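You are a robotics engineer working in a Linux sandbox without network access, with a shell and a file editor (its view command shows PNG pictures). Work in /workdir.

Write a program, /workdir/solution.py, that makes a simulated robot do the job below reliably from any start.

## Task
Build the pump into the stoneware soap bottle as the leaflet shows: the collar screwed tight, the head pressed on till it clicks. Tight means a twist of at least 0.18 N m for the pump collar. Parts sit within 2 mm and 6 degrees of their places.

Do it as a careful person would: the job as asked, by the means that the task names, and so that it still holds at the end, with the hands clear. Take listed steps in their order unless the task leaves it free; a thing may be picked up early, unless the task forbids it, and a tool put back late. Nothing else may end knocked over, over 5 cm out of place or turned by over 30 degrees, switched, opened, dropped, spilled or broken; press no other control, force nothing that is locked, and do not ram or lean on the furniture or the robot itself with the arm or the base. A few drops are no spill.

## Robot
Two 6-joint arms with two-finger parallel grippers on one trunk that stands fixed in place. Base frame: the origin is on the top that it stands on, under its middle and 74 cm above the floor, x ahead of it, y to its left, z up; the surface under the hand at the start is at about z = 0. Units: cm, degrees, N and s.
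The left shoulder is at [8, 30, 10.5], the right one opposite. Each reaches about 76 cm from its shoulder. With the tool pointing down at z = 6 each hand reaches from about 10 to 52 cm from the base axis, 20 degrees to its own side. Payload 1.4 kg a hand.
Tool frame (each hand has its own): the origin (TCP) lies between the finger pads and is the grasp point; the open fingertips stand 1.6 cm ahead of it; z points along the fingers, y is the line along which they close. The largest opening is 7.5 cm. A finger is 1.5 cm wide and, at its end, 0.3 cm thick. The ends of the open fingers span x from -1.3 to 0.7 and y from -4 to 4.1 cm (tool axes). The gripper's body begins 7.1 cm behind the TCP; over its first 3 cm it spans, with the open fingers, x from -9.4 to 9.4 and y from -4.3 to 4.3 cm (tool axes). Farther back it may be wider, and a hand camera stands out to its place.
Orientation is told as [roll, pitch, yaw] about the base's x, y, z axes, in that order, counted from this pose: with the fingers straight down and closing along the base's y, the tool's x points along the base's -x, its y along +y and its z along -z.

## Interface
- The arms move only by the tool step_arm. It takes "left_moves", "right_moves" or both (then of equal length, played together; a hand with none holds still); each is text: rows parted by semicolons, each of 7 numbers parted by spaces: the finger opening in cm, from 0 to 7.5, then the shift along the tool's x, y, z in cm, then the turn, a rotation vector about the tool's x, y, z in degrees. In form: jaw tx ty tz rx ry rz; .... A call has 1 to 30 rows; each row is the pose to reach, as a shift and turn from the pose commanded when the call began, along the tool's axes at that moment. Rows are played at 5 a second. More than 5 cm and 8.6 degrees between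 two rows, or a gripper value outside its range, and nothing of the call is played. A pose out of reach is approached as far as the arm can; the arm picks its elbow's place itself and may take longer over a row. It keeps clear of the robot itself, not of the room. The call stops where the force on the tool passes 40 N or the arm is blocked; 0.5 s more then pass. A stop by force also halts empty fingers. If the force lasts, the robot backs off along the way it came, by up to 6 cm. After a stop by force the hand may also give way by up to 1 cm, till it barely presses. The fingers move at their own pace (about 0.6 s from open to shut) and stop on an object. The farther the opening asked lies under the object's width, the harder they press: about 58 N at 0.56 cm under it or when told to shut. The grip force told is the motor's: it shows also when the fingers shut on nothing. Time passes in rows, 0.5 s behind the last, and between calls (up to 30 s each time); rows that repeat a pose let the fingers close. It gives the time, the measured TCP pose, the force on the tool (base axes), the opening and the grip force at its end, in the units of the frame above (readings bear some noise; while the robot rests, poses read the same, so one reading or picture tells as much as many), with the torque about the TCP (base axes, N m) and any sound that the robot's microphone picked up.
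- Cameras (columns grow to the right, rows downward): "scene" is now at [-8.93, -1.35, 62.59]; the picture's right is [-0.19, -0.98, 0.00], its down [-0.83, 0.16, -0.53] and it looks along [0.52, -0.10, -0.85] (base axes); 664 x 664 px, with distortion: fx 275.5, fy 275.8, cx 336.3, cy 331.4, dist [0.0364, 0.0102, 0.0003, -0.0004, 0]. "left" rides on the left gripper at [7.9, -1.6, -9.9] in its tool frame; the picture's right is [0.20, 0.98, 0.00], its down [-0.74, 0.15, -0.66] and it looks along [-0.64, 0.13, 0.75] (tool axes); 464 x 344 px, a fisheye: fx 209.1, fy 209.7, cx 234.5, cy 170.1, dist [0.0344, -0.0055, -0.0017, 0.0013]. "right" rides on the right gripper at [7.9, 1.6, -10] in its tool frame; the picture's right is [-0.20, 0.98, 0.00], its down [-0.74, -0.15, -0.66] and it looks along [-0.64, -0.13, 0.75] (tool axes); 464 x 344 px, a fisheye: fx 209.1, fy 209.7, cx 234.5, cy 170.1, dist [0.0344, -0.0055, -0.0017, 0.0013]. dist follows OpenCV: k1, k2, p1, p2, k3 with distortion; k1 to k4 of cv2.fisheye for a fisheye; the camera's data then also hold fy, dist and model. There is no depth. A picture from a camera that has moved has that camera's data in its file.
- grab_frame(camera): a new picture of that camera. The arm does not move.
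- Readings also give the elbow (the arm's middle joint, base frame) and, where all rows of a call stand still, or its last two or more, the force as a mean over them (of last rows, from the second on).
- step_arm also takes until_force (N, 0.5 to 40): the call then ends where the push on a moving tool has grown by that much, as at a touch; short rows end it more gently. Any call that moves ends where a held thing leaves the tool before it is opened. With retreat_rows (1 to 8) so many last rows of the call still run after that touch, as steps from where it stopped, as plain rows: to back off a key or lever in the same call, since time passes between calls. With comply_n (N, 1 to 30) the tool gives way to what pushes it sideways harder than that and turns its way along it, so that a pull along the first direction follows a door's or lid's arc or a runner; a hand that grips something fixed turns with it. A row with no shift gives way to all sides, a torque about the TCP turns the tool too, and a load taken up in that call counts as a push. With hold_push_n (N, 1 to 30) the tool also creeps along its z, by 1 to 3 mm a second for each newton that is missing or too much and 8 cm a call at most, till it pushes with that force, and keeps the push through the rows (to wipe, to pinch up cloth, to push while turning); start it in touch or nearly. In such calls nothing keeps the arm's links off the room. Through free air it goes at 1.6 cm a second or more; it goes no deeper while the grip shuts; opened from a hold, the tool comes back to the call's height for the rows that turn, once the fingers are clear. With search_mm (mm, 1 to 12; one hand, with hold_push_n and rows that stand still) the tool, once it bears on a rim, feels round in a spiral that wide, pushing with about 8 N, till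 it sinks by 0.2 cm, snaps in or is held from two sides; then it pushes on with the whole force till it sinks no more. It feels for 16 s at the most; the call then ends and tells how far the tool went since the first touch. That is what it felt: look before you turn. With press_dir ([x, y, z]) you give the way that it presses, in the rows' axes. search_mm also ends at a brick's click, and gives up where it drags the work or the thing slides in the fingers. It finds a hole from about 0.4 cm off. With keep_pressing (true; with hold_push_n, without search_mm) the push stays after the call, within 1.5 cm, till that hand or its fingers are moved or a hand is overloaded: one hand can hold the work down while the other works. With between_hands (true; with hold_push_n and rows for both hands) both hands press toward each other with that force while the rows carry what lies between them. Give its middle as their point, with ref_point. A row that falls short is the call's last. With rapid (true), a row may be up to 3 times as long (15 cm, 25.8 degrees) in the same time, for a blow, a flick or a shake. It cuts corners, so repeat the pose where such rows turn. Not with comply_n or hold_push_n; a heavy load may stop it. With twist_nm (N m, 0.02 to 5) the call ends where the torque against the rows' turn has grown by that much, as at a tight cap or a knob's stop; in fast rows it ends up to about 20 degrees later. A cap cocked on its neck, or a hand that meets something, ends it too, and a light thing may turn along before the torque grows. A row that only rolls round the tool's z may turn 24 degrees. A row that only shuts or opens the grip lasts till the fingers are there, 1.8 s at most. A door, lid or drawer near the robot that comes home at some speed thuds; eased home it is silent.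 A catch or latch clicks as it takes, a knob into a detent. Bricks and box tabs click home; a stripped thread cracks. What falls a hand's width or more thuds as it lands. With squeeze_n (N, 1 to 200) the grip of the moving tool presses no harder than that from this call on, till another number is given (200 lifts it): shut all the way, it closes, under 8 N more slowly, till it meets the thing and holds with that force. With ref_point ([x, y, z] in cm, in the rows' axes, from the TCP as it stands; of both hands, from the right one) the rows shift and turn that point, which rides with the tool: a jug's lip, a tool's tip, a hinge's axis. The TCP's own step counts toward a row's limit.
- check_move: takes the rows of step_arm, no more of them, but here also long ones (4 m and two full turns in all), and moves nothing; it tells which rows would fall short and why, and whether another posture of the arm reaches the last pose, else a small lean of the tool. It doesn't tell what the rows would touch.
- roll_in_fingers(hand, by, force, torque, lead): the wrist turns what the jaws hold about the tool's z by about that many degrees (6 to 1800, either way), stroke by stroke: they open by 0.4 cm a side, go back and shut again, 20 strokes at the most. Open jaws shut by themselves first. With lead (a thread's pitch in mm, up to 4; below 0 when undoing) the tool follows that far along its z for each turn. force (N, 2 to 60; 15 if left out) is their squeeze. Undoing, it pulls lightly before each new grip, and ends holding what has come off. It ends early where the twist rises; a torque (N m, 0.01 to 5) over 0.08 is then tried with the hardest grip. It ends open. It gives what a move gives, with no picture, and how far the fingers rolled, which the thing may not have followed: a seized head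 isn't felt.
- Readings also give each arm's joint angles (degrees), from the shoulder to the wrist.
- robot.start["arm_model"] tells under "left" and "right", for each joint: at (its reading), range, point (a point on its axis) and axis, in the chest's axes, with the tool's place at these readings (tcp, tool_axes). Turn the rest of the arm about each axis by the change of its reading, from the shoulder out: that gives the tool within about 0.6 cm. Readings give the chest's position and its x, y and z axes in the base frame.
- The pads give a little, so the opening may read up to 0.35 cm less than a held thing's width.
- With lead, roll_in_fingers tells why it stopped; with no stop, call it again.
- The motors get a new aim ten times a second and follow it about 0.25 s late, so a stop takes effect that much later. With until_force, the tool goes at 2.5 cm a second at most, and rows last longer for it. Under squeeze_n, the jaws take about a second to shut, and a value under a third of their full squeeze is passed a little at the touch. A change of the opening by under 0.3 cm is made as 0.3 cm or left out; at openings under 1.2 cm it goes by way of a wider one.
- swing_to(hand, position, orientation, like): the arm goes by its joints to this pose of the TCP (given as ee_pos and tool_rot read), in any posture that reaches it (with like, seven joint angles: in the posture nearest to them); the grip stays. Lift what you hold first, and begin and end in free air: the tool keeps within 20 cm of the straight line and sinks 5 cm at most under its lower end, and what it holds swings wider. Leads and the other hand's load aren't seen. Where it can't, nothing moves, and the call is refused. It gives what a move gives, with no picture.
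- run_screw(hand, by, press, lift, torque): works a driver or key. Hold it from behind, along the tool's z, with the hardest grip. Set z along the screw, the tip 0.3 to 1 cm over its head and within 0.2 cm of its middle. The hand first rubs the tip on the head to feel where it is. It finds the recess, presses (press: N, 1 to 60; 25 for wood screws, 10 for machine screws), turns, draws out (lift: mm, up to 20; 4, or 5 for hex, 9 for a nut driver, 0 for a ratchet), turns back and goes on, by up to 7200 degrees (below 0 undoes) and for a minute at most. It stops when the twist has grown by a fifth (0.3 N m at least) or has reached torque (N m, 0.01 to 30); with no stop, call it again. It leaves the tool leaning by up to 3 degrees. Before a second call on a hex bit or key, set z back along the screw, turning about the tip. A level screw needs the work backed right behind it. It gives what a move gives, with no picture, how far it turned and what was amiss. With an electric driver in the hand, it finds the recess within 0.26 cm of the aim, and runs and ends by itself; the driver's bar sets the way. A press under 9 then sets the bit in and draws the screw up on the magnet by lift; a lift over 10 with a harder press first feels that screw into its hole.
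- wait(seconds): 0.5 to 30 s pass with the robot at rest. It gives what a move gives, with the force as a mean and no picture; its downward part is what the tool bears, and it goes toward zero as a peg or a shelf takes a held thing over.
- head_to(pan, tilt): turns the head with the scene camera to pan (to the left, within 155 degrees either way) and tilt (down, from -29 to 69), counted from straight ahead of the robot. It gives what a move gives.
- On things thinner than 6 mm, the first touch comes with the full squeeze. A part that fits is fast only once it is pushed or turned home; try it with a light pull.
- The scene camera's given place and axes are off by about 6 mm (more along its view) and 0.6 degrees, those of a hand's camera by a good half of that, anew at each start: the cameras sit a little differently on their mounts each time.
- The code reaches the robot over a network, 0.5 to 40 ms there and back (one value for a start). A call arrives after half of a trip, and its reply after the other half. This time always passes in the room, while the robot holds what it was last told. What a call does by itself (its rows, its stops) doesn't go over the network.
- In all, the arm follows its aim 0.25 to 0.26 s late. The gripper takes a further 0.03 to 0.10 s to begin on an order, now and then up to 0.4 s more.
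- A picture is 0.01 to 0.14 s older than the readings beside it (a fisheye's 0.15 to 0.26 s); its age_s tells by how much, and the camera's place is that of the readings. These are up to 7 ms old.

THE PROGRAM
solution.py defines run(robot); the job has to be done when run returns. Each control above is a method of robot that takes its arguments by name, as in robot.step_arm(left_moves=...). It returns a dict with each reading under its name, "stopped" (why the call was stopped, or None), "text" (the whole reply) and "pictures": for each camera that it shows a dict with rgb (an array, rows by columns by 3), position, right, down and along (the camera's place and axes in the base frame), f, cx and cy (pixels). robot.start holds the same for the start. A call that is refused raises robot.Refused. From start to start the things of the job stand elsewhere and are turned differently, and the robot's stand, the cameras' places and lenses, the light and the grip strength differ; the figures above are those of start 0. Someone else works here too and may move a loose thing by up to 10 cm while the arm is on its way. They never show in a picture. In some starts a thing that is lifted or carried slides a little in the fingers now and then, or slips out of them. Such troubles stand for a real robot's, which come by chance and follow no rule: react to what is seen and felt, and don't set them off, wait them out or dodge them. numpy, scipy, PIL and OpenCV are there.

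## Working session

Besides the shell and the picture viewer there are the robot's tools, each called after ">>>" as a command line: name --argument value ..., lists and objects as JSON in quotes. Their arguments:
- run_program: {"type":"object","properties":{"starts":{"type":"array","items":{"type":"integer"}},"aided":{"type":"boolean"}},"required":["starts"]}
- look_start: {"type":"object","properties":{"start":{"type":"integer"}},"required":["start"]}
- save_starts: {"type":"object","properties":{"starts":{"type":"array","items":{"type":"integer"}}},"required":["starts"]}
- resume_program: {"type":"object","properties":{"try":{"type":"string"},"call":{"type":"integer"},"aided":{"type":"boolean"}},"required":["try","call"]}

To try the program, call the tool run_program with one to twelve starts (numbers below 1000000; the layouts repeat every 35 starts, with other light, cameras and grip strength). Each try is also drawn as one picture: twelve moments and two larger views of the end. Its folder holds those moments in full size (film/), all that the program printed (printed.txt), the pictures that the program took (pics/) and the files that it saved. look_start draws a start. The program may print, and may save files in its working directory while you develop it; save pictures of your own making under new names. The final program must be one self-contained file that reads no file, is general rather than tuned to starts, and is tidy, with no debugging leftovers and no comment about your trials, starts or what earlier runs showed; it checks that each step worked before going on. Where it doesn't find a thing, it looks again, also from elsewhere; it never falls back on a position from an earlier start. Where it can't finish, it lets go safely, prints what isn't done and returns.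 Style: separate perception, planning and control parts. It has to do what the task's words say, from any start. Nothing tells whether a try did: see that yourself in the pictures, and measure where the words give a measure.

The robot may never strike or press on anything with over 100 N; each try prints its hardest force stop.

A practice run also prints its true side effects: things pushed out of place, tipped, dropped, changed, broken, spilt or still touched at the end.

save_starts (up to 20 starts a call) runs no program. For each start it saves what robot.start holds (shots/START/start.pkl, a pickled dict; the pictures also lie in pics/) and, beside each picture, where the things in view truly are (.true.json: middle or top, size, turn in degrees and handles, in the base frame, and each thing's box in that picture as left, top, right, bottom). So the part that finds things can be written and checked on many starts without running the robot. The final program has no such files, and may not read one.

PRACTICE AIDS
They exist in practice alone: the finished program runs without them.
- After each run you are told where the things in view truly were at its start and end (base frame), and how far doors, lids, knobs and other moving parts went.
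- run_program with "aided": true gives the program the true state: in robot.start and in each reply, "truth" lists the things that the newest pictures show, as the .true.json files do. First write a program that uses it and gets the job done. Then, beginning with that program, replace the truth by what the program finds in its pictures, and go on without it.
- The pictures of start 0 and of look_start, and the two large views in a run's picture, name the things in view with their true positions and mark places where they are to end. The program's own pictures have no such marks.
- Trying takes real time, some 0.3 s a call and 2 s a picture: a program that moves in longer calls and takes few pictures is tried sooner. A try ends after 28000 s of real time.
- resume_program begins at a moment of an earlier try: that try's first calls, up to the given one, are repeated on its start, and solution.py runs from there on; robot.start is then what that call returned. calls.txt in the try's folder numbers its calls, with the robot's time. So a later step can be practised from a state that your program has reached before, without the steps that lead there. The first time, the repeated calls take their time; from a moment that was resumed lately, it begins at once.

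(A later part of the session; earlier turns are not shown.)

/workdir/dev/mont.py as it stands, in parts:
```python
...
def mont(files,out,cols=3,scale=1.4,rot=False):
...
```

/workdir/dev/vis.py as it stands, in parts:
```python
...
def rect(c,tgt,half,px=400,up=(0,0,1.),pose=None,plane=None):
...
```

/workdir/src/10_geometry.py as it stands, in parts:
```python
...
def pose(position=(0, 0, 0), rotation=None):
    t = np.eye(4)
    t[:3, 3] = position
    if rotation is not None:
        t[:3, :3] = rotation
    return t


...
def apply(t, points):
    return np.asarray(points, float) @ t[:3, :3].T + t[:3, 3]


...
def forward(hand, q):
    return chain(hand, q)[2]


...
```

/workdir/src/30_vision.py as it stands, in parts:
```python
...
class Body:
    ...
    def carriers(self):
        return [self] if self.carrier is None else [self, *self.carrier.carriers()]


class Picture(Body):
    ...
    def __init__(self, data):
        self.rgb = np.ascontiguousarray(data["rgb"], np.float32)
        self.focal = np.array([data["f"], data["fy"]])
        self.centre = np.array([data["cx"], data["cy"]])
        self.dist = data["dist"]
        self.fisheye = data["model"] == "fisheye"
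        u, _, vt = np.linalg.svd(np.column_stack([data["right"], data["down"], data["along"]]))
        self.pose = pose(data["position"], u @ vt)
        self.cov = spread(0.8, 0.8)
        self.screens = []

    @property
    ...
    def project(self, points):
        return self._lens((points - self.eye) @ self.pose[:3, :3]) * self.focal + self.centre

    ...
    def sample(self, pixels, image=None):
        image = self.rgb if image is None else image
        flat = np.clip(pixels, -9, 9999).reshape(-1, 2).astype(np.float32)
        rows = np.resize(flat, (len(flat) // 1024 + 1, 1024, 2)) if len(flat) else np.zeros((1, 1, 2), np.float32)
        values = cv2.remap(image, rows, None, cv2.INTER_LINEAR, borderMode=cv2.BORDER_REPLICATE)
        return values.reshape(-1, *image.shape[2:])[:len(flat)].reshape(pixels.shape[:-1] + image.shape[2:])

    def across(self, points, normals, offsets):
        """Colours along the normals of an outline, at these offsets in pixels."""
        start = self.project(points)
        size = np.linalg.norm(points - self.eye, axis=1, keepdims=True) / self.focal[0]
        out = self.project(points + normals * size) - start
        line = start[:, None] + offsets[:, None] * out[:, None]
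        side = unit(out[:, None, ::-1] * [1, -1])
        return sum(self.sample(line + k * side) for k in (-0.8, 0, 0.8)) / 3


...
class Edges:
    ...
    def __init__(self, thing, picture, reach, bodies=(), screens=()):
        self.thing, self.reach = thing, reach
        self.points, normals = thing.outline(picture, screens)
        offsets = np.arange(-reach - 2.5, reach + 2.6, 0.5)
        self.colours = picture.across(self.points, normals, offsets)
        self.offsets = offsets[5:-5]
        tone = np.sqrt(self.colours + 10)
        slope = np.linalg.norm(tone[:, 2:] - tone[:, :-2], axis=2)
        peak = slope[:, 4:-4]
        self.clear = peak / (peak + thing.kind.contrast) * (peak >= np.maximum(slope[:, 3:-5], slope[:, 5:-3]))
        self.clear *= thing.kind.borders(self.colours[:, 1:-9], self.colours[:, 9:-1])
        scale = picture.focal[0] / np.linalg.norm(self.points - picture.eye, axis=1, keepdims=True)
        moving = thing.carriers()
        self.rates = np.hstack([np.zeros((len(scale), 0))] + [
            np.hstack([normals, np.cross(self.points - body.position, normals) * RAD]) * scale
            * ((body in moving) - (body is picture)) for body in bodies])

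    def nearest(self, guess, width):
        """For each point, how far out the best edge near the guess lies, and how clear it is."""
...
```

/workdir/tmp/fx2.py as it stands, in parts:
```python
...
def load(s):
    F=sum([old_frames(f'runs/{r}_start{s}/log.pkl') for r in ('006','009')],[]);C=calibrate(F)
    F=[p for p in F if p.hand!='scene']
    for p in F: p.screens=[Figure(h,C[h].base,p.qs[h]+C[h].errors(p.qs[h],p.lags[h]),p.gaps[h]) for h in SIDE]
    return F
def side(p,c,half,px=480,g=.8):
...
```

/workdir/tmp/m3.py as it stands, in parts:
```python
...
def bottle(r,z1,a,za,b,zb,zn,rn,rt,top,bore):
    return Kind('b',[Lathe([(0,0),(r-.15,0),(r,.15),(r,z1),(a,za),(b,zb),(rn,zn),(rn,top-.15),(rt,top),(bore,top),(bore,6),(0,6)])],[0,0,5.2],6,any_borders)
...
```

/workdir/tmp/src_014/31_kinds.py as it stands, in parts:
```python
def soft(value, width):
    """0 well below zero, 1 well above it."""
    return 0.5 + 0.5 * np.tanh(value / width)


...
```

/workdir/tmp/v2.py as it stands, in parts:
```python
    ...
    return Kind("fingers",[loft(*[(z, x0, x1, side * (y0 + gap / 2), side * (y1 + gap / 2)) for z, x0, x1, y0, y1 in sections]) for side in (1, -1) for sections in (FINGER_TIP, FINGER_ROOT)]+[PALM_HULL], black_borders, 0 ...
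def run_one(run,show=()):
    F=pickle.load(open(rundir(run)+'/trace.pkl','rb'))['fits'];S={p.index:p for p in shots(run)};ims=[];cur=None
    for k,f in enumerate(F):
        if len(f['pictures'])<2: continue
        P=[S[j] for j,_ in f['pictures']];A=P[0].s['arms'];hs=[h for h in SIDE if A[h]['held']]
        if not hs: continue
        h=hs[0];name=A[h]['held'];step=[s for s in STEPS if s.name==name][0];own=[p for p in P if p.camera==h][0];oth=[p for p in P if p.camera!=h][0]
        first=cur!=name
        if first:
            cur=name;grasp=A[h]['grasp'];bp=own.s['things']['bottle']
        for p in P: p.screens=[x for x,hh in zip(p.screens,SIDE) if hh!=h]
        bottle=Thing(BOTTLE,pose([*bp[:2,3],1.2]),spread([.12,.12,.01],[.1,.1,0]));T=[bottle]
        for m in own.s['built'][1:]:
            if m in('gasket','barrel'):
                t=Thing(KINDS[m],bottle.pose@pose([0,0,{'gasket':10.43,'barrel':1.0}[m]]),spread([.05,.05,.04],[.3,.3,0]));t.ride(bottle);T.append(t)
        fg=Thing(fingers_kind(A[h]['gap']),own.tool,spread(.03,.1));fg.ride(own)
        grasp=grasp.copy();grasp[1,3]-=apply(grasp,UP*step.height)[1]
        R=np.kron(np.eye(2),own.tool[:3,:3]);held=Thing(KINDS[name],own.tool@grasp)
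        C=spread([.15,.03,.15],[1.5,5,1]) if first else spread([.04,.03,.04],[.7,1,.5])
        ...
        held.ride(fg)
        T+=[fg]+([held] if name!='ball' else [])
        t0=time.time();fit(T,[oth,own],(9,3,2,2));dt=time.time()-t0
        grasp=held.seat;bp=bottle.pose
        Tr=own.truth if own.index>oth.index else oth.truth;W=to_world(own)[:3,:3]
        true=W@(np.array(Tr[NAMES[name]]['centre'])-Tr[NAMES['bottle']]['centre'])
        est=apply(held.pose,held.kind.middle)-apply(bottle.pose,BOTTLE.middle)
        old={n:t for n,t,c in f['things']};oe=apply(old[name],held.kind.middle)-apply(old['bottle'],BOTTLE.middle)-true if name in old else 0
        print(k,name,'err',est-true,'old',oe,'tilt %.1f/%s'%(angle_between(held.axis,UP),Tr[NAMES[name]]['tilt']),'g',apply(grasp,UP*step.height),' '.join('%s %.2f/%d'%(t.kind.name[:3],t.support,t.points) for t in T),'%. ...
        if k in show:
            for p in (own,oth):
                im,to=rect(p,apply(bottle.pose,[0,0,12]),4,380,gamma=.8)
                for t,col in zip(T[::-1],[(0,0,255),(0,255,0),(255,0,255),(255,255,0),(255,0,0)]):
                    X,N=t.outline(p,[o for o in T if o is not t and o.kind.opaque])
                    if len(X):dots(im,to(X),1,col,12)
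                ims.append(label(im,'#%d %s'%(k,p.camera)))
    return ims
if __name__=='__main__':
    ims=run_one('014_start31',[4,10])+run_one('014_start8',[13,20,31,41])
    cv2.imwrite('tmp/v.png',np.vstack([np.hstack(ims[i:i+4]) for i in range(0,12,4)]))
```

View /workdir/tmp/v.png

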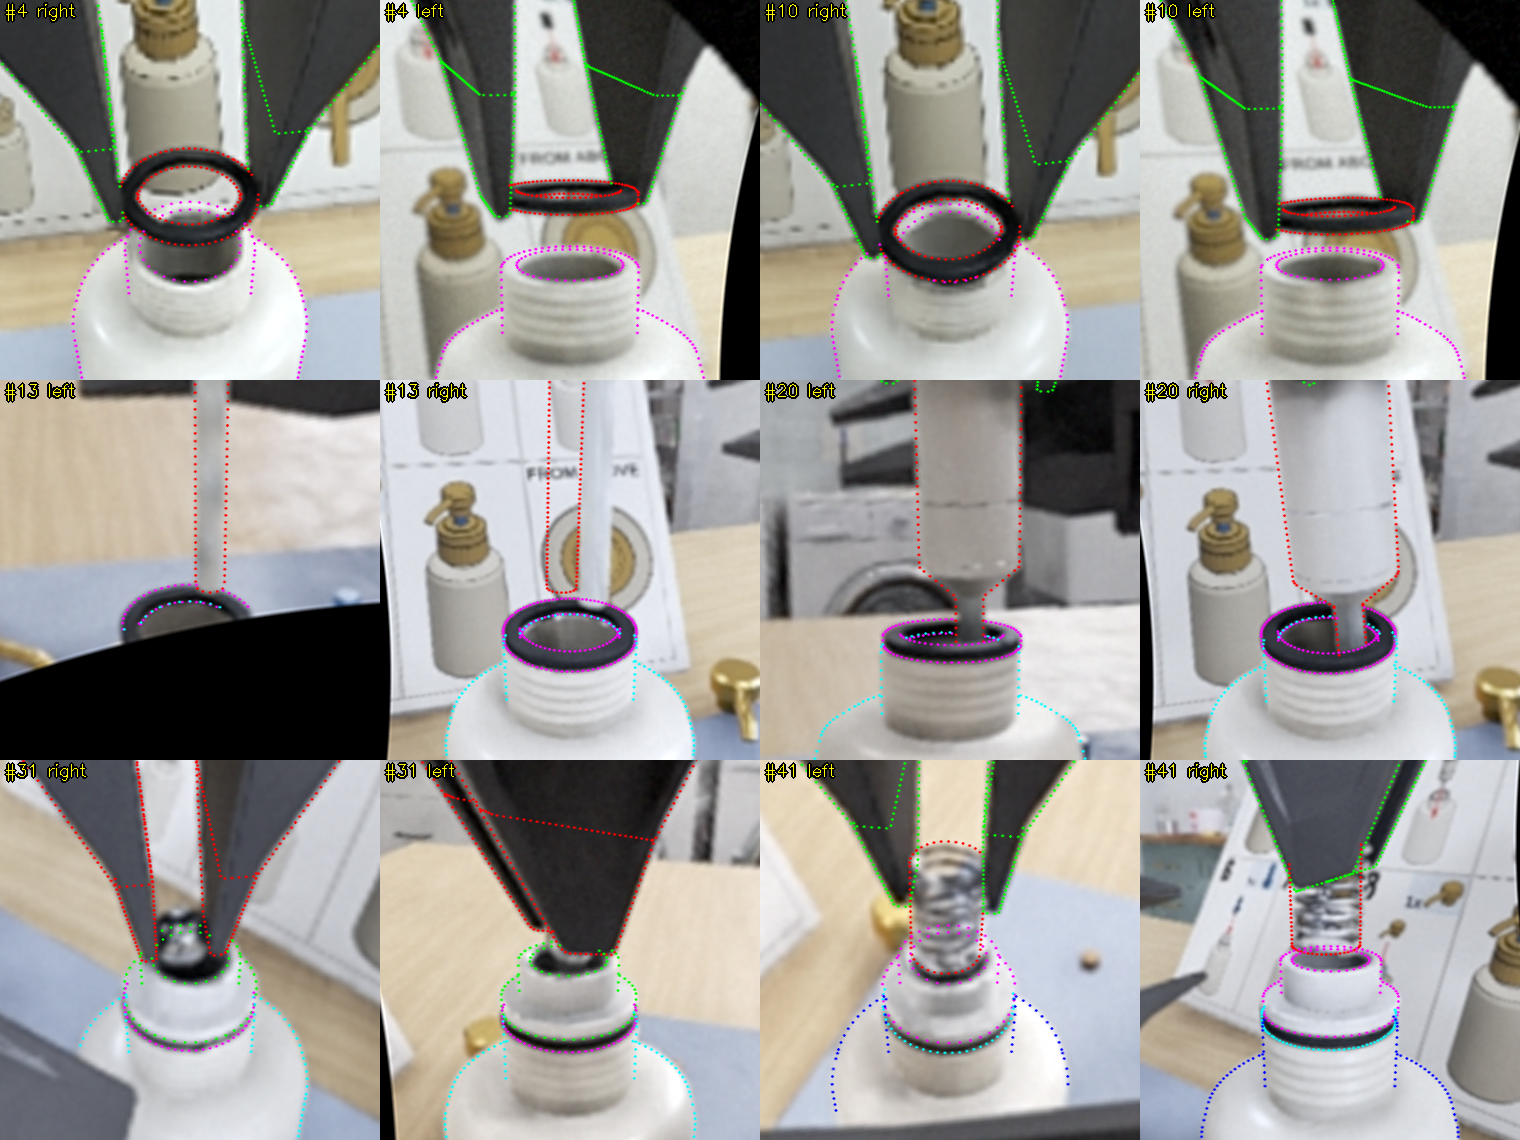

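```bash
cd /workdir; python - <<'EOF'
s=open('src/30_vision.py').read()
s=s.replace('''        """Colours along the normals of an outline, at these offsets in pixels."""''','''        """Colours along the normals of an outline, at these offsets in pixels: on three lines side by side."""''')
s=s.replace('''        return sum(self.sample(line + k * side) for k in (-0.8, 0, 0.8)) / 3''','''        return np.array([self.sample(line + k * side, image) for k in (-1, 0, 1)])''')
s=s.replace("def across(self, points, normals, offsets):","def across(self, points, normals, offsets, image=None):")
s=s.replace('''        self.screens = []
''','''        self.screens, self.backdrop = [], None
''')
s=s.replace('''        self.colours = picture.across(self.points, normals, offsets)
        self.offsets = offsets[5:-5]
        tone = np.sqrt(self.colours + 10)
''','''        lines = picture.across(self.points, normals, offsets)
        self.colours, self.offsets = lines.mean(0), offsets[5:-5]
        tone = np.sqrt(self.colours + 10)
''')
s=s.replace('''        self.clear *= thing.kind.borders(self.colours[:, 1:-9], self.colours[:, 9:-1])
''','''        self.clear *= thing.kind.borders(self.colours[:, 1:-9], self.colours[:, 9:-1])
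        slant = np.linalg.norm(np.sqrt(lines[2] + 10) - np.sqrt(lines[0] + 10), axis=2)[:, 5:-5] / 2
        self.clear /= 1 + (slant / (0.4 * peak + 0.08)) ** 4
        if picture.backdrop is not None and thing.carriers()[-1] in bodies and isinstance(thing.carriers()[-1], Picture):
            before = np.sqrt(picture.across(self.points, normals, offsets, picture.backdrop).mean(0) + 10)
            change = np.linalg.norm(tone - before, axis=2)
            self.clear *= soft(change[:, 2:-8] - change[:, 8:-2] - 0.2, 0.15)
''')
open('src/30_vision.py','w').write(s)
s=open('tmp/v2.py').read()
s=s.replace("        if len(f['pictures'])<2: continue","        if len(f['pictures'])<2: back=S[f['pictures'][0][0]];continue")
s=s.replace("        for p in P: p.screens","        if BACK: oth.backdrop=back.rgb\n        for p in P: p.screens").replace("def run_one","BACK=1\ndef run_one")
s=s.replace("ims=run_one('014_start31',[4,10])+run_one('014_start8',[13,20,31,41])","ims=run_one('014_start8',[13,16,41])+run_one('014_start33',[12,13,29])")
s=s.replace("    cv2.imwrite('tmp/v.png',np.vstack([np.hstack(ims[i:i+4]) for i in range(0,12,4)]))","    mont(ims,'tmp/v.png',4,1)")
s=s.replace("'old',oe,","")
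open('tmp/v2.py','w').write(s)
EOF
python tmp/v2.py; python - <<'EOF'
import sys;sys.path.insert(0,'/workdir/dev')
from core import *
S={p.index:p for p in shots('014_start8',lambda i,s:i in(39,41,90,102))}
ims=[]
for a,b in((39,41),(90,102)):
    ims+=[big(S[b],1.6),cv2.resize(np.clip(128+4*(S[b].rgb-S[a].rgb),0,255).astype(np.uint8)[...,::-1],None,fx=1.6,fy=1.6)]
mont(ims,'/workdir/tmp/v2.png',2,1)
EOF
```

```text
3 gasket err [-0.02  0.03 -0.03] tilt 2.1/3 g [0.14 0.   1.47] bot 0.85/387 fin 0.26/1150 gas 0.61/184 0.3s
4 gasket err [-0.05 -0.01 -0.09] tilt 3.0/4 g [0.14 0.   1.47] bot 0.87/424 fin 0.23/1136 gas 0.82/193 0.3s
5 gasket err [-0.06  0.01 -0.01] tilt 2.9/4 g [0.14 0.01 1.47] bot 0.87/426 fin 0.23/1161 gas 0.82/194 0.3s
6 gasket err [-0.02 -0.08 -0.07] tilt 1.6/3 g [0.13 0.   1.49] bot 0.86/422 fin 0.25/1145 gas 0.81/188 0.3s
7 gasket err [-0.07 -0.03 -0.11] tilt 0.5/0 g [ 0.12 -0.    1.47] bot 0.84/359 fin 0.25/1146 gas 0.71/184 0.3s
8 gasket err [-0.06  0.04 -0.1 ] tilt 1.8/1 g [ 0.12 -0.01  1.47] bot 0.84/396 fin 0.25/1147 gas 0.65/187 0.3s
9 gasket err [ 0.   -0.01 -0.1 ] tilt 2.3/1 g [ 0.13 -0.    1.48] bot 0.84/397 fin 0.25/1148 gas 0.63/185 0.3s
13 barrel err [-0.01  0.04  0.32] tilt 0.2/0 g [ 0.19 -0.01  1.41] bot 0.71/178 gas 0.74/201 fin 0.30/940 bar 0.47/512 0.4s
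14 barrel err [0.05 0.03 0.38] tilt 2.9/3 g [ 0.18 -0.01  1.41] bot 0.74/169 gas 0.82/170 fin 0.30/899 bar 0.46/515 0.3s
15 barrel err [0.05 0.06 0.37] tilt 2.6/2 g [ 0.17 -0.01  1.42] bot 0.72/176 gas 0.80/194 fin 0.29/926 bar 0.49/510 0.4s
16 barrel err [0.12 0.02 0.39] tilt 3.8/4 g [ 0.17 -0.01  1.42] bot 0.74/171 gas 0.80/177 fin 0.32/874 bar 0.47/517 0.4s
17 barrel err [ 0.11 -0.01  0.39] tilt 3.8/4 g [ 0.17 -0.01  1.43] bot 0.73/170 gas 0.80/175 fin 0.32/879 bar 0.44/513 0.3s
18 barrel err [-0.55 -1.2   0.34] tilt 14.1/6 g [ 0.2  -0.04  1.42] bot 0.73/172 gas 0.50/160 fin 0.31/1021 bar 0.15/472 0.3s
19 barrel err [ 0.15 -0.01 -0.06] tilt 5.7/5 g [ 0.22 -0.01  1.4 ] bot 0.72/257 gas 0.63/244 fin 0.29/992 bar 0.46/301 0.3s
20 barrel err [ 0.07 -0.03 -0.04] tilt 5.7/5 g [ 0.21 -0.    1.41] bot 0.67/254 gas 0.65/248 fin 0.29/986 bar 0.49/309 0.3s
21 barrel err [ 0.1   0.01 -0.04] tilt 5.3/5 g [ 0.21 -0.    1.39] bot 0.71/258 gas 0.67/243 fin 0.29/987 bar 0.54/301 0.3s
22 barrel err [ 0.03 -0.    0.01] tilt 5.4/5 g [0.2  0.   1.39] bot 0.71/254 gas 0.64/246 fin 0.29/984 bar 0.52/309 0.3s
23 barrel err [ 0.05  0.01 -0.05] tilt 5.5/5 g [0.21 0.01 1.39] bot 0.71/255 gas 0.64/247 fin 0.29/978 bar 0.53/309 0.3s
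24 barrel err [0.02 0.02 0.04] tilt 3.1/2 g [0.21 0.02 1.4 ] bot 0.72/258 gas 0.66/251 fin 0.28/990 bar 0.54/302 0.3s
25 barrel err [ 0.03 -0.02  0.  ] tilt 2.5/2 g [0.2  0.02 1.41] bot 0.68/255 gas 0.70/250 fin 0.28/983 bar 0.52/309 0.3s
26 barrel err [ 0.97 -0.23 -0.5 ] tilt 5.8/13 g [ 0.19 -0.    1.4 ] bot 0.22/289 gas 0.22/185 fin 0.27/1082 bar 0.08/219 0.3s
29 ball err [-0.12 -0.11  0.07] tilt 1.0/1 g [0.14 0.   1.28] bot 0.87/304 gas 0.41/78 bar 0.68/162 fin 0.28/1200 0.3s
30 ball err [ 0.06  0.03 -0.07] tilt 0.6/0 g [0.14 0.   1.28] bot 0.87/297 gas 0.45/77 bar 0.70/163 fin 0.29/1169 0.3s
31 ball err [-0.01  0.05  0.01] tilt 1.0/1 g [0.14 0.   1.28] bot 0.88/302 gas 0.48/79 bar 0.68/147 fin 0.28/1176 0.3s
32 ball err [0.02 0.04 0.01] tilt 0.7/1 g [ 0.14 -0.    1.28] bot 0.87/302 gas 0.52/79 bar 0.66/149 fin 0.28/1173 0.3s
36 spring err [-0.07  0.19 -0.06] tilt 3.4/2 g [ 0.31 -0.    1.09] bot 0.85/251 gas 0.65/90 bar 0.72/183 fin 0.34/1138 spr 0.44/121 0.3s
37 spring err [-0.02  0.15 -0.01] tilt 3.8/2 g [0.31 0.   1.08] bot 0.86/257 gas 0.66/90 bar 0.64/184 fin 0.34/1104 spr 0.37/119 0.3s
38 spring err [ 0.    0.14 -0.01] tilt 3.6/2 g [0.33 0.   1.08] bot 0.85/258 gas 0.63/90 bar 0.70/184 fin 0.34/1101 spr 0.29/120 0.3s
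39 spring err [-0.02  0.13  0.02] tilt 3.6/2 g [ 0.31 -0.    1.08] bot 0.85/258 gas 0.66/90 bar 0.61/184 fin 0.33/1111 spr 0.38/120 0.3s
40 spring err [ 0.02  0.07 -0.04] tilt 2.4/4 g [0.31 0.01 1.08] bot 0.80/263 gas 0.66/90 bar 0.64/184 fin 0.35/1122 spr 0.41/119 0.3s
41 spring err [0.01 0.1  0.03] tilt 2.2/4 g [0.31 0.   1.08] bot 0.83/257 gas 0.66/90 bar 0.60/183 fin 0.34/1133 spr 0.30/118 0.3s
42 spring err [-0.01  0.14 -0.06] tilt 2.6/4 g [0.31 0.01 1.08] bot 0.86/261 gas 0.66/91 bar 0.67/183 fin 0.34/1112 spr 0.28/118 0.4s
43 spring err [0.03 0.16 0.04] tilt 2.5/4 g [ 0.32 -0.    1.07] bot 0.84/264 gas 0.68/89 bar 0.68/183 fin 0.36/1112 spr 0.33/119 0.4s
44 spring err [-0.03  0.08  0.04] tilt 2.7/4 g [ 0.33 -0.    1.06] bot 0.85/264 gas 0.68/90 bar 0.66/183 fin 0.35/1110 spr 0.31/117 0.4s
45 spring err [-0.04  0.1   0.04] tilt 2.9/4 g [ 0.35 -0.01  1.04] bot 0.85/266 gas 0.67/90 bar 0.64/183 fin 0.35/1108 spr 0.32/118 0.4s
46 spring err [0.06 0.14 0.03] tilt 3.4/4 g [0.35 0.01 1.05] bot 0.82/268 gas 0.68/90 bar 0.64/184 fin 0.34/1105 spr 0.30/118 0.4s
47 spring err [0.01 0.09 0.03] tilt 3.6/4 g [0.35 0.01 1.04] bot 0.86/268 gas 0.66/90 bar 0.66/184 fin 0.34/1102 spr 0.31/118 0.4s
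48 spring err [-0.06  0.06 -0.62] tilt 4.4/6 g [ 0.34 -0.01  1.05] bot 0.84/261 gas 0.69/91 bar 0.61/186 fin 0.32/1123 spr 0.35/60 0.4s
3 gasket err [-0.1   0.09 -0.05] tilt 1.6/1 g [ 0.12 -0.    1.4 ] bot 0.83/490 fin 0.28/1315 gas 0.76/230 0.5s
4 gasket err [-0.03  0.01  0.03] tilt 1.4/2 g [ 0.12 -0.    1.39] bot 0.82/490 fin 0.28/1310 gas 0.72/232 0.3s
5 gasket err [-0.02 -0.   -0.06] tilt 0.6/0 g [ 0.12 -0.01  1.39] bot 0.80/399 fin 0.27/1322 gas 0.61/225 0.3s
6 gasket err [-0.11 -0.    0.02] tilt 1.5/1 g [ 0.12 -0.01  1.38] bot 0.80/439 fin 0.27/1302 gas 0.50/227 0.3s
10 barrel err [ 0.05  0.07 -0.02] tilt 3.6/4 g [0.17 0.01 1.09] bot 0.72/188 gas 0.78/152 fin 0.36/712 bar 0.60/457 0.3s
11 barrel err [ 0.29 -0.21 -0.02] tilt 4.8/5 g [0.15 0.01 1.1 ] bot 0.70/295 gas 0.58/190 fin 0.42/914 bar 0.24/308 0.4s
12 barrel err [ 0.28 -0.29  0.05] tilt 5.2/5 g [0.14 0.   1.11] bot 0.66/296 gas 0.49/190 fin 0.40/928 bar 0.24/306 0.4s
13 barrel err [ 0.31 -0.3   0.07] tilt 5.3/5 g [0.13 0.   1.12] bot 0.78/295 gas 0.57/194 fin 0.42/911 bar 0.25/307 0.3s
14 barrel err [ 0.38 -0.4   0.1 ] tilt 6.1/5 g [0.13 0.   1.13] bot 0.74/294 gas 0.50/194 fin 0.41/935 bar 0.23/306 0.4s
15 barrel err [ 0.3  -0.31  0.09] tilt 5.6/5 g [0.13 0.   1.14] bot 0.75/297 gas 0.51/194 fin 0.42/908 bar 0.22/308 0.3s
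16 barrel err [ 0.33 -0.32  0.08] tilt 5.5/4 g [0.13 0.01 1.14] bot 0.75/305 gas 0.51/194 fin 0.41/909 bar 0.24/306 0.3s
17 barrel err [ 0.53 -0.57  0.12] tilt 7.3/1 g [ 0.14 -0.    1.14] bot 0.76/393 gas 0.79/131 fin 0.39/956 bar 0.04/188 0.4s
20 ball err [-0.06 -0.15  0.01] tilt 1.1/1 g [ 0.25 -0.    1.3 ] bot 0.89/372 gas 0.72/99 bar 0.72/194 fin 0.27/999 0.4s
21 ball err [ 0.01 -0.24  0.06] tilt 1.0/1 g [0.25 0.   1.3 ] bot 0.88/379 gas 0.70/104 bar 0.60/165 fin 0.28/1049 0.4s
22 ball err [ 0.05 -0.26  0.09] tilt 0.2/1 g [0.25 0.   1.3 ] bot 0.88/375 gas 0.72/99 bar 0.68/194 fin 0.28/1007 0.4s
26 spring err [-0.11  0.05  0.22] tilt 1.4/2 g [0.19 0.   0.92] bot 0.93/287 gas 0.68/95 bar 0.78/185 fin 0.45/928 spr 0.42/126 0.5s
27 spring err [-0.04 -0.01  0.04] tilt 0.7/1 g [ 0.18 -0.    0.92] bot 0.94/286 gas 0.69/96 bar 0.78/185 fin 0.45/920 spr 0.43/126 0.4s
28 spring err [-0.03 -0.01  0.2 ] tilt 0.2/1 g [0.16 0.   0.94] bot 0.90/277 gas 0.70/97 bar 0.61/190 fin 0.41/1039 spr 0.31/90 0.4s
29 spring err [-0.08 -0.02  0.32] tilt 1.9/1 g [0.1 0.  0.9] bot 0.92/286 gas 0.69/96 bar 0.73/188 fin 0.42/991 spr 0.44/123 0.4s
30 spring err [-0.06 -0.03  0.2 ] tilt 1.4/1 g [ 0.11 -0.02  0.89] bot 0.92/293 gas 0.69/94 bar 0.75/190 fin 0.42/989 spr 0.39/122 0.5s
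31 spring err [-0.03 -0.02  0.17] tilt 1.3/1 g [ 0.11 -0.02  0.89] bot 0.93/293 gas 0.68/94 bar 0.70/190 fin 0.42/986 spr 0.41/123 0.4s
32 spring err [-0.02 -0.01  0.16] tilt 1.3/1 g [ 0.11 -0.02  0.9 ] bot 0.92/293 gas 0.70/96 bar 0.77/190 fin 0.42/984 spr 0.41/123 0.4s
33 spring err [-0.09 -0.05  0.21] tilt 0.8/1 g [ 0.15 -0.    0.91] bot 0.91/292 gas 0.72/95 bar 0.72/190 fin 0.42/980 spr 0.38/123 0.4s
34 spring err [-0.08  0.05  0.1 ] tilt 1.1/1 g [0.18 0.   0.92] bot 0.93/293 gas 0.72/97 bar 0.74/190 fin 0.42/976 spr 0.44/123 0.4s
35 spring err [-0.03  0.03  0.18] tilt 1.0/1 g [0.18 0.02 0.92] bot 0.92/292 gas 0.71/94 bar 0.72/190 fin 0.43/978 spr 0.44/124 0.4s
36 spring err [-0.01 -0.01  0.18] tilt 1.0/1 g [0.16 0.01 0.9 ] bot 0.90/292 gas 0.71/96 bar 0.71/191 fin 0.41/987 spr 0.50/122 0.4s
```

View /workdir/tmp/v2.png

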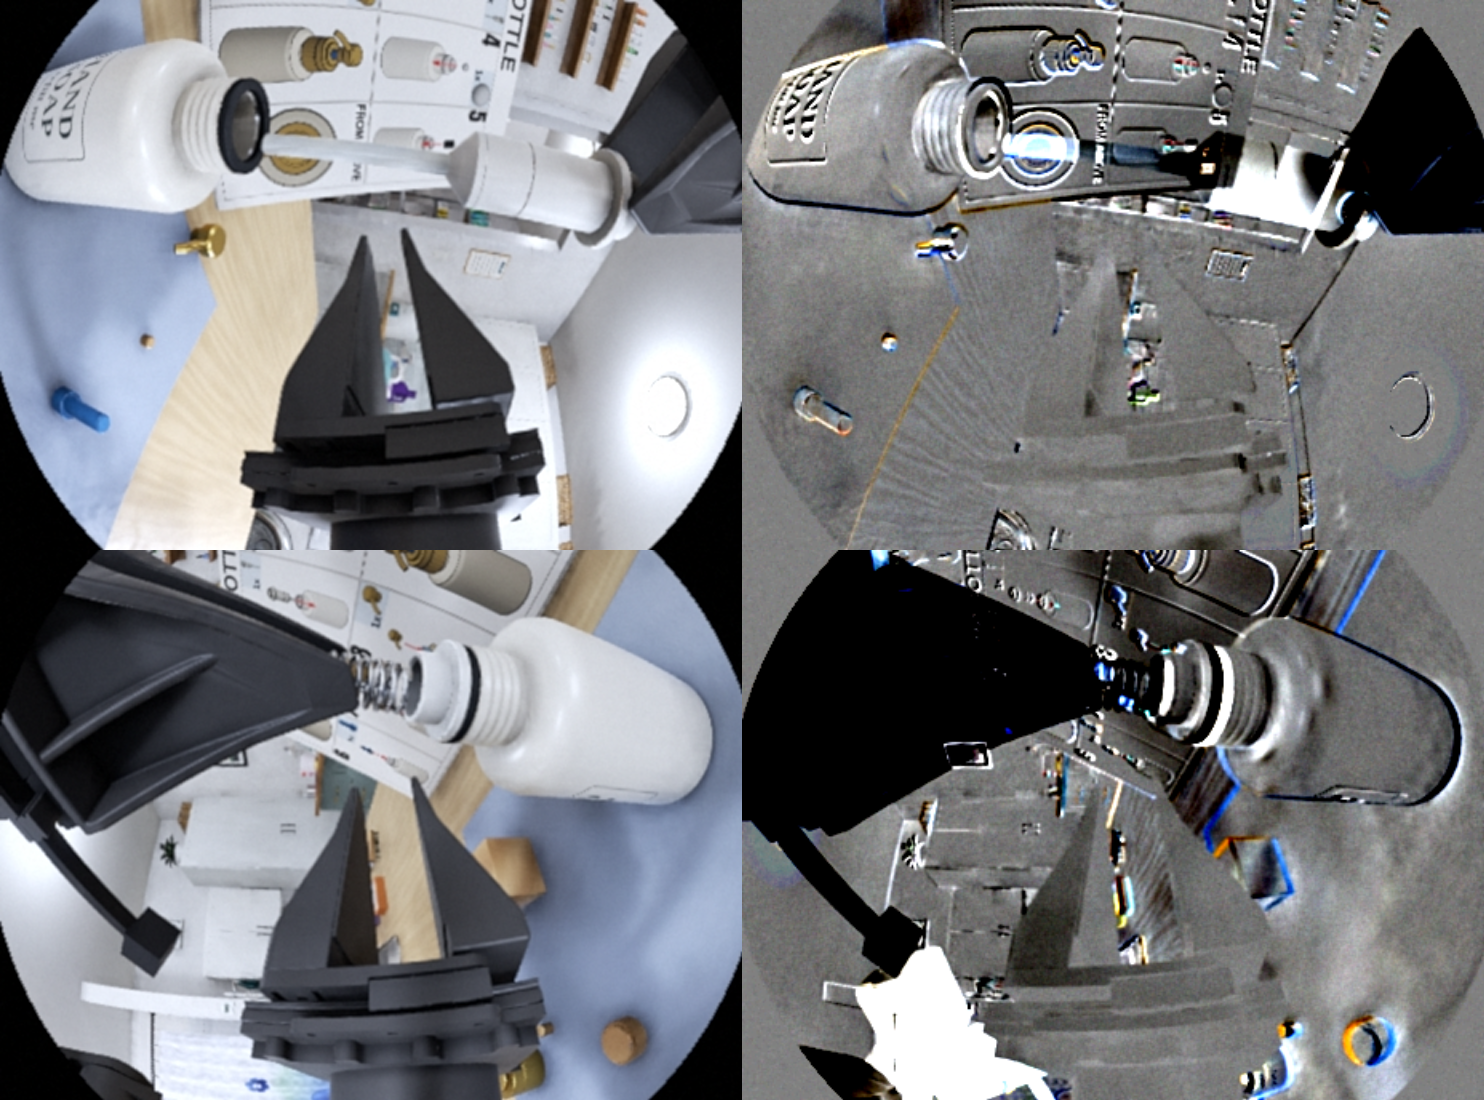

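```bash
cd /workdir; cat > tmp/n1.py <<'EOF'
import sys;sys.path.insert(0,'/workdir/dev')
from core import *
T=pickle.load(open('runs/014_start8/trace.pkl','rb'))['trace']
for c,n,a in T:
    cmd,rd,f,m,g=a['right']
    if 94<=c<=106 or 226<=c<=240: print(c,'cmd',cmd,'lag',cmd-rd,forward('right',rd)[:3,3])
for p in shots('014_start8',lambda i,s:i in(39,41,43,90,92,94,102)): print(p.index,p.s['call'],p.given[:3,3],p.given[:3,2],p.raw.get('age_s'),p.pose[:3,3])
EOF
python tmp/n1.py; python - <<'EOF'
s=open('/workdir/tmp/v2.py').read()
s=s.replace("                im,to=rect(p,apply(bottle.pose,[0,0,12]),4,380,gamma=.8)","                im,to=(big(p,1.7),lambda X:(p.project(X)+.5)*1.7-.5) if FULL else rect(p,apply(bottle.pose,[0,0,12]),4,380,gamma=.8)")
s=s.replace("BACK=1","BACK=0;FULL=1").replace("ims=run_one('014_start8',[13,16,41])+run_one('014_start33',[12,13,29])","ims=run_one('014_start8',[14])+run_one('014_start33',[12,21])").replace("4,1)","2,1)")
open('/workdir/tmp/v2.py','w').write(s)
EOF
python tmp/v2.py | grep -E "barrel|ball"
```

```text
94 cmd [ 10.23  15.88  48.12 -43.52  62.84  89.61] lag [ 0.12  0.66  0.23 -1.39  0.73  0.89] [38.37 -7.21 12.7 ]
95 cmd [ 57.25 -21.23  64.38 -26.95 -60.23  93.79] lag [ 0.34 -0.72  0.77  0.31 -0.84 -0.34] [34.53 -8.34 17.81]
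97 cmd [ 57.25 -21.23  64.38 -26.95 -60.23  93.79] lag [ 0.27 -0.71  0.68  0.31 -0.66 -0.34] [34.5  -8.38 17.76]
98 cmd [ 57.25 -21.23  64.38 -26.95 -60.23  93.79] lag [ 0.23 -0.67  0.82 -0.09 -0.62 -0.43] [34.49 -8.37 17.76]
101 cmd [ 57.25 -21.23  64.38 -26.95 -60.23  93.79] lag [ 0.21 -0.67  0.8  -0.07 -0.59 -0.45] [34.48 -8.37 17.75]
102 cmd [ 57.25 -21.23  64.38 -26.95 -60.23  93.79] lag [ 0.24 -0.62  0.72  0.01 -0.72 -0.37] [34.47 -8.37 17.74]
103 cmd [ 57.25 -21.23  64.38 -26.95 -60.23  93.79] lag [ 0.22 -0.62  0.69  0.02 -0.7  -0.38] [34.46 -8.37 17.73]
104 cmd [ 57.25 -21.23  64.38 -26.95 -60.23  93.79] lag [ 0.22 -0.62  0.69  0.02 -0.7  -0.38] [34.46 -8.37 17.73]
105 cmd [ 57.25 -21.23  64.38 -26.95 -60.23  93.79] lag [ 0.2  -0.62  0.67  0.04 -0.68 -0.4 ] [34.45 -8.37 17.72]
227 cmd [ 70.87  15.5   41.42 -37.62 -50.52 -81.93] lag [ 0.33  1.02  0.87 -2.88 -1.47 -1.78] [34.31  3.9  13.51]
228 cmd [ 73.5   18.25  46.47 -49.96 -57.61 -91.33] lag [ 0.36  0.97  0.75 -1.31 -0.87 -0.89] [32.86  2.36 13.45]
230 cmd [ 73.5   18.25  46.47 -49.96 -57.61 -91.33] lag [ 0.27  0.87  0.69 -1.22 -0.66 -0.77] [32.81  2.33 13.4 ]
231 cmd [ 73.5   18.25  46.47 -49.96 -57.61 -91.33] lag [ 0.26  0.88  0.69 -1.23 -0.64 -0.78] [32.8   2.33 13.4 ]
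232 cmd [ 73.5   18.25  46.47 -49.96 -57.61 -91.33] lag [ 0.24  0.84  0.67 -1.18 -0.63 -0.79] [32.79  2.33 13.38]
235 cmd [ 73.5   18.25  46.47 -49.96 -57.61 -91.33] lag [ 0.24  0.86  0.56 -1.05 -0.71 -0.64] [32.78  2.32 13.37]
236 cmd [ 73.5   18.25  46.47 -49.96 -57.61 -91.33] lag [ 0.23  0.85  0.54 -1.03 -0.7  -0.65] [32.77  2.32 13.36]
237 cmd [ 73.5   18.25  46.47 -49.96 -57.61 -91.33] lag [ 0.23  0.83  0.54 -1.01 -0.7  -0.65] [32.77  2.32 13.35]
238 cmd [ 73.5   18.25  46.47 -49.96 -57.61 -91.33] lag [ 0.21  0.74  0.53 -0.92 -0.67 -0.66] [32.76  2.33 13.31]
239 cmd [ 73.5   18.25  46.47 -49.96 -57.61 -91.33] lag [ 0.19  0.73  0.52 -0.9  -0.66 -0.67] [32.75  2.33 13.3 ]
39 96 [25.19  0.39 19.47] [ 0.7  -0.7  -0.13] 0.194 [25.44  0.87 16.95]
41 100 [25.13  0.35 19.41] [ 0.7  -0.7  -0.13] 0.17 [25.38  0.84 16.93]
43 107 [25.12  0.34 19.35] [ 0.7  -0.7  -0.13] 0.19 [25.37  0.82 16.85]
90 229 [25.47 -7.98 14.9 ] [ 0.54  0.83 -0.11] 0.182 [26.75 -7.88 16.  ]
92 234 [25.43 -8.02 14.85] [ 0.54  0.83 -0.11] 0.192 [26.71 -7.91 15.95]
94 241 [25.4  -8.03 14.81] [ 0.54  0.83 -0.11] 0.183 [26.67 -7.9  15.91]
102 263 [25.35 -8.04 14.73] [ 0.54  0.83 -0.12] 0.165 [26.59 -7.88 15.83]
13 barrel err [0.05 0.56 0.52] tilt 1.8/0 g [ 0.21 -0.02  0.99] bot 0.71/178 gas 0.74/201 fin 0.30/930 bar 0.36/510 0.3s
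14 barrel err [0.13 0.58 0.57] tilt 1.4/3 g [ 0.19 -0.01  0.98] bot 0.74/169 gas 0.82/171 fin 0.31/882 bar 0.32/514 0.3s
15 barrel err [0.14 0.58 0.57] tilt 1.3/2 g [ 0.18 -0.01  0.97] bot 0.71/177 gas 0.80/194 fin 0.30/908 bar 0.29/513 0.3s
16 barrel err [0.2  0.56 0.57] tilt 2.4/4 g [ 0.18 -0.01  0.95] bot 0.74/171 gas 0.80/177 fin 0.33/852 bar 0.30/514 0.3s
17 barrel err [0.2  0.53 0.6 ] tilt 2.4/4 g [ 0.17 -0.01  0.94] bot 0.73/170 gas 0.80/175 fin 0.33/858 bar 0.29/511 0.3s
18 barrel err [-0.38 -0.53  0.49] tilt 10.2/6 g [ 0.13 -0.05  0.98] bot 0.73/172 gas 0.50/160 fin 0.30/1013 bar 0.29/476 0.3s
19 barrel err [0.26 0.58 0.12] tilt 2.5/5 g [ 0.19 -0.02  1.  ] bot 0.72/258 gas 0.60/246 fin 0.29/991 bar 0.23/307 0.3s
20 barrel err [0.22 0.63 0.14] tilt 2.5/5 g [ 0.21 -0.01  0.96] bot 0.69/256 gas 0.60/251 fin 0.31/988 bar 0.22/310 0.3s
21 barrel err [0.23 0.52 0.14] tilt 3.3/5 g [ 0.19 -0.01  0.98] bot 0.72/256 gas 0.62/250 fin 0.29/984 bar 0.24/304 0.3s
22 barrel err [0.11 0.35 0.16] tilt 5.2/5 g [0.21 0.   1.01] bot 0.71/252 gas 0.62/249 fin 0.28/982 bar 0.26/306 0.3s
23 barrel err [0.09 0.25 0.1 ] tilt 6.5/5 g [0.22 0.01 1.04] bot 0.72/254 gas 0.63/248 fin 0.29/979 bar 0.30/312 0.3s
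24 barrel err [0.01 0.1  0.1 ] tilt 5.8/2 g [0.3  0.01 1.13] bot 0.73/258 gas 0.65/253 fin 0.28/991 bar 0.36/312 0.3s
25 barrel err [0.01 0.04 0.03] tilt 5.2/2 g [0.32 0.01 1.17] bot 0.69/255 gas 0.69/250 fin 0.28/985 bar 0.32/318 0.3s
26 barrel err [ 0.96 -0.22 -0.49] tilt 8.5/13 g [ 0.33 -0.01  1.17] bot 0.22/286 gas 0.23/183 fin 0.27/1084 bar 0.14/221 0.3s
29 ball err [-0.1  -0.09 -0.01] tilt 1.2/1 g [0.14 0.   1.28] bot 0.87/301 gas 0.41/79 bar 0.70/160 fin 0.29/1197 0.3s
30 ball err [ 0.05  0.   -0.07] tilt 0.5/0 g [0.14 0.   1.28] bot 0.87/296 gas 0.45/77 bar 0.70/163 fin 0.29/1170 0.3s
31 ball err [-0.01  0.06  0.01] tilt 1.0/1 g [0.14 0.   1.28] bot 0.88/302 gas 0.44/79 bar 0.68/147 fin 0.30/1177 0.3s
32 ball err [0.02 0.05 0.02] tilt 0.8/1 g [ 0.14 -0.    1.28] bot 0.88/302 gas 0.52/78 bar 0.65/150 fin 0.30/1176 0.3s
10 barrel err [-0.1   0.24 -0.15] tilt 0.4/4 g [0.22 0.01 1.12] bot 0.72/188 gas 0.78/152 fin 0.36/708 bar 0.38/470 0.2s
11 barrel err [-0.04  0.09 -0.06] tilt 0.9/5 g [0.16 0.01 1.08] bot 0.77/298 gas 0.58/190 fin 0.40/909 bar 0.34/321 0.3s
12 barrel err [-0.08  0.03  0.01] tilt 1.8/5 g [0.12 0.   1.11] bot 0.77/295 gas 0.56/190 fin 0.38/917 bar 0.35/323 0.3s
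13 barrel err [-0.03 -0.01  0.05] tilt 1.5/5 g [0.11 0.01 1.07] bot 0.77/296 gas 0.58/197 fin 0.40/902 bar 0.34/319 0.3s
14 barrel err [-0.01 -0.05  0.05] tilt 2.3/5 g [ 0.12 -0.    1.09] bot 0.79/299 gas 0.57/199 fin 0.40/924 bar 0.33/329 0.3s
15 barrel err [-0.1   0.04  0.05] tilt 1.5/5 g [0.13 0.   1.07] bot 0.79/305 gas 0.58/198 fin 0.40/899 bar 0.34/326 0.3s
16 barrel err [-0.07  0.03  0.06] tilt 1.2/4 g [0.12 0.   1.06] bot 0.79/309 gas 0.57/192 fin 0.39/899 bar 0.31/322 0.3s
17 barrel err [ 0.21 -0.28  0.08] tilt 2.9/1 g [ 0.15 -0.    1.06] bot 0.77/397 gas 0.82/137 fin 0.39/955 bar 0.10/177 0.3s
20 ball err [-0.06 -0.15  0.01] tilt 1.1/1 g [ 0.25 -0.    1.3 ] bot 0.90/372 gas 0.71/100 bar 0.72/194 fin 0.27/999 0.3s
21 ball err [ 0.01 -0.24  0.06] tilt 0.9/1 g [0.25 0.   1.3 ] bot 0.88/379 gas 0.73/103 bar 0.61/165 fin 0.27/1048 0.3s
22 ball err [ 0.05 -0.26  0.09] tilt 0.2/1 g [0.25 0.   1.3 ] bot 0.88/375 gas 0.72/99 bar 0.68/194 fin 0.28/1007 0.3s
```

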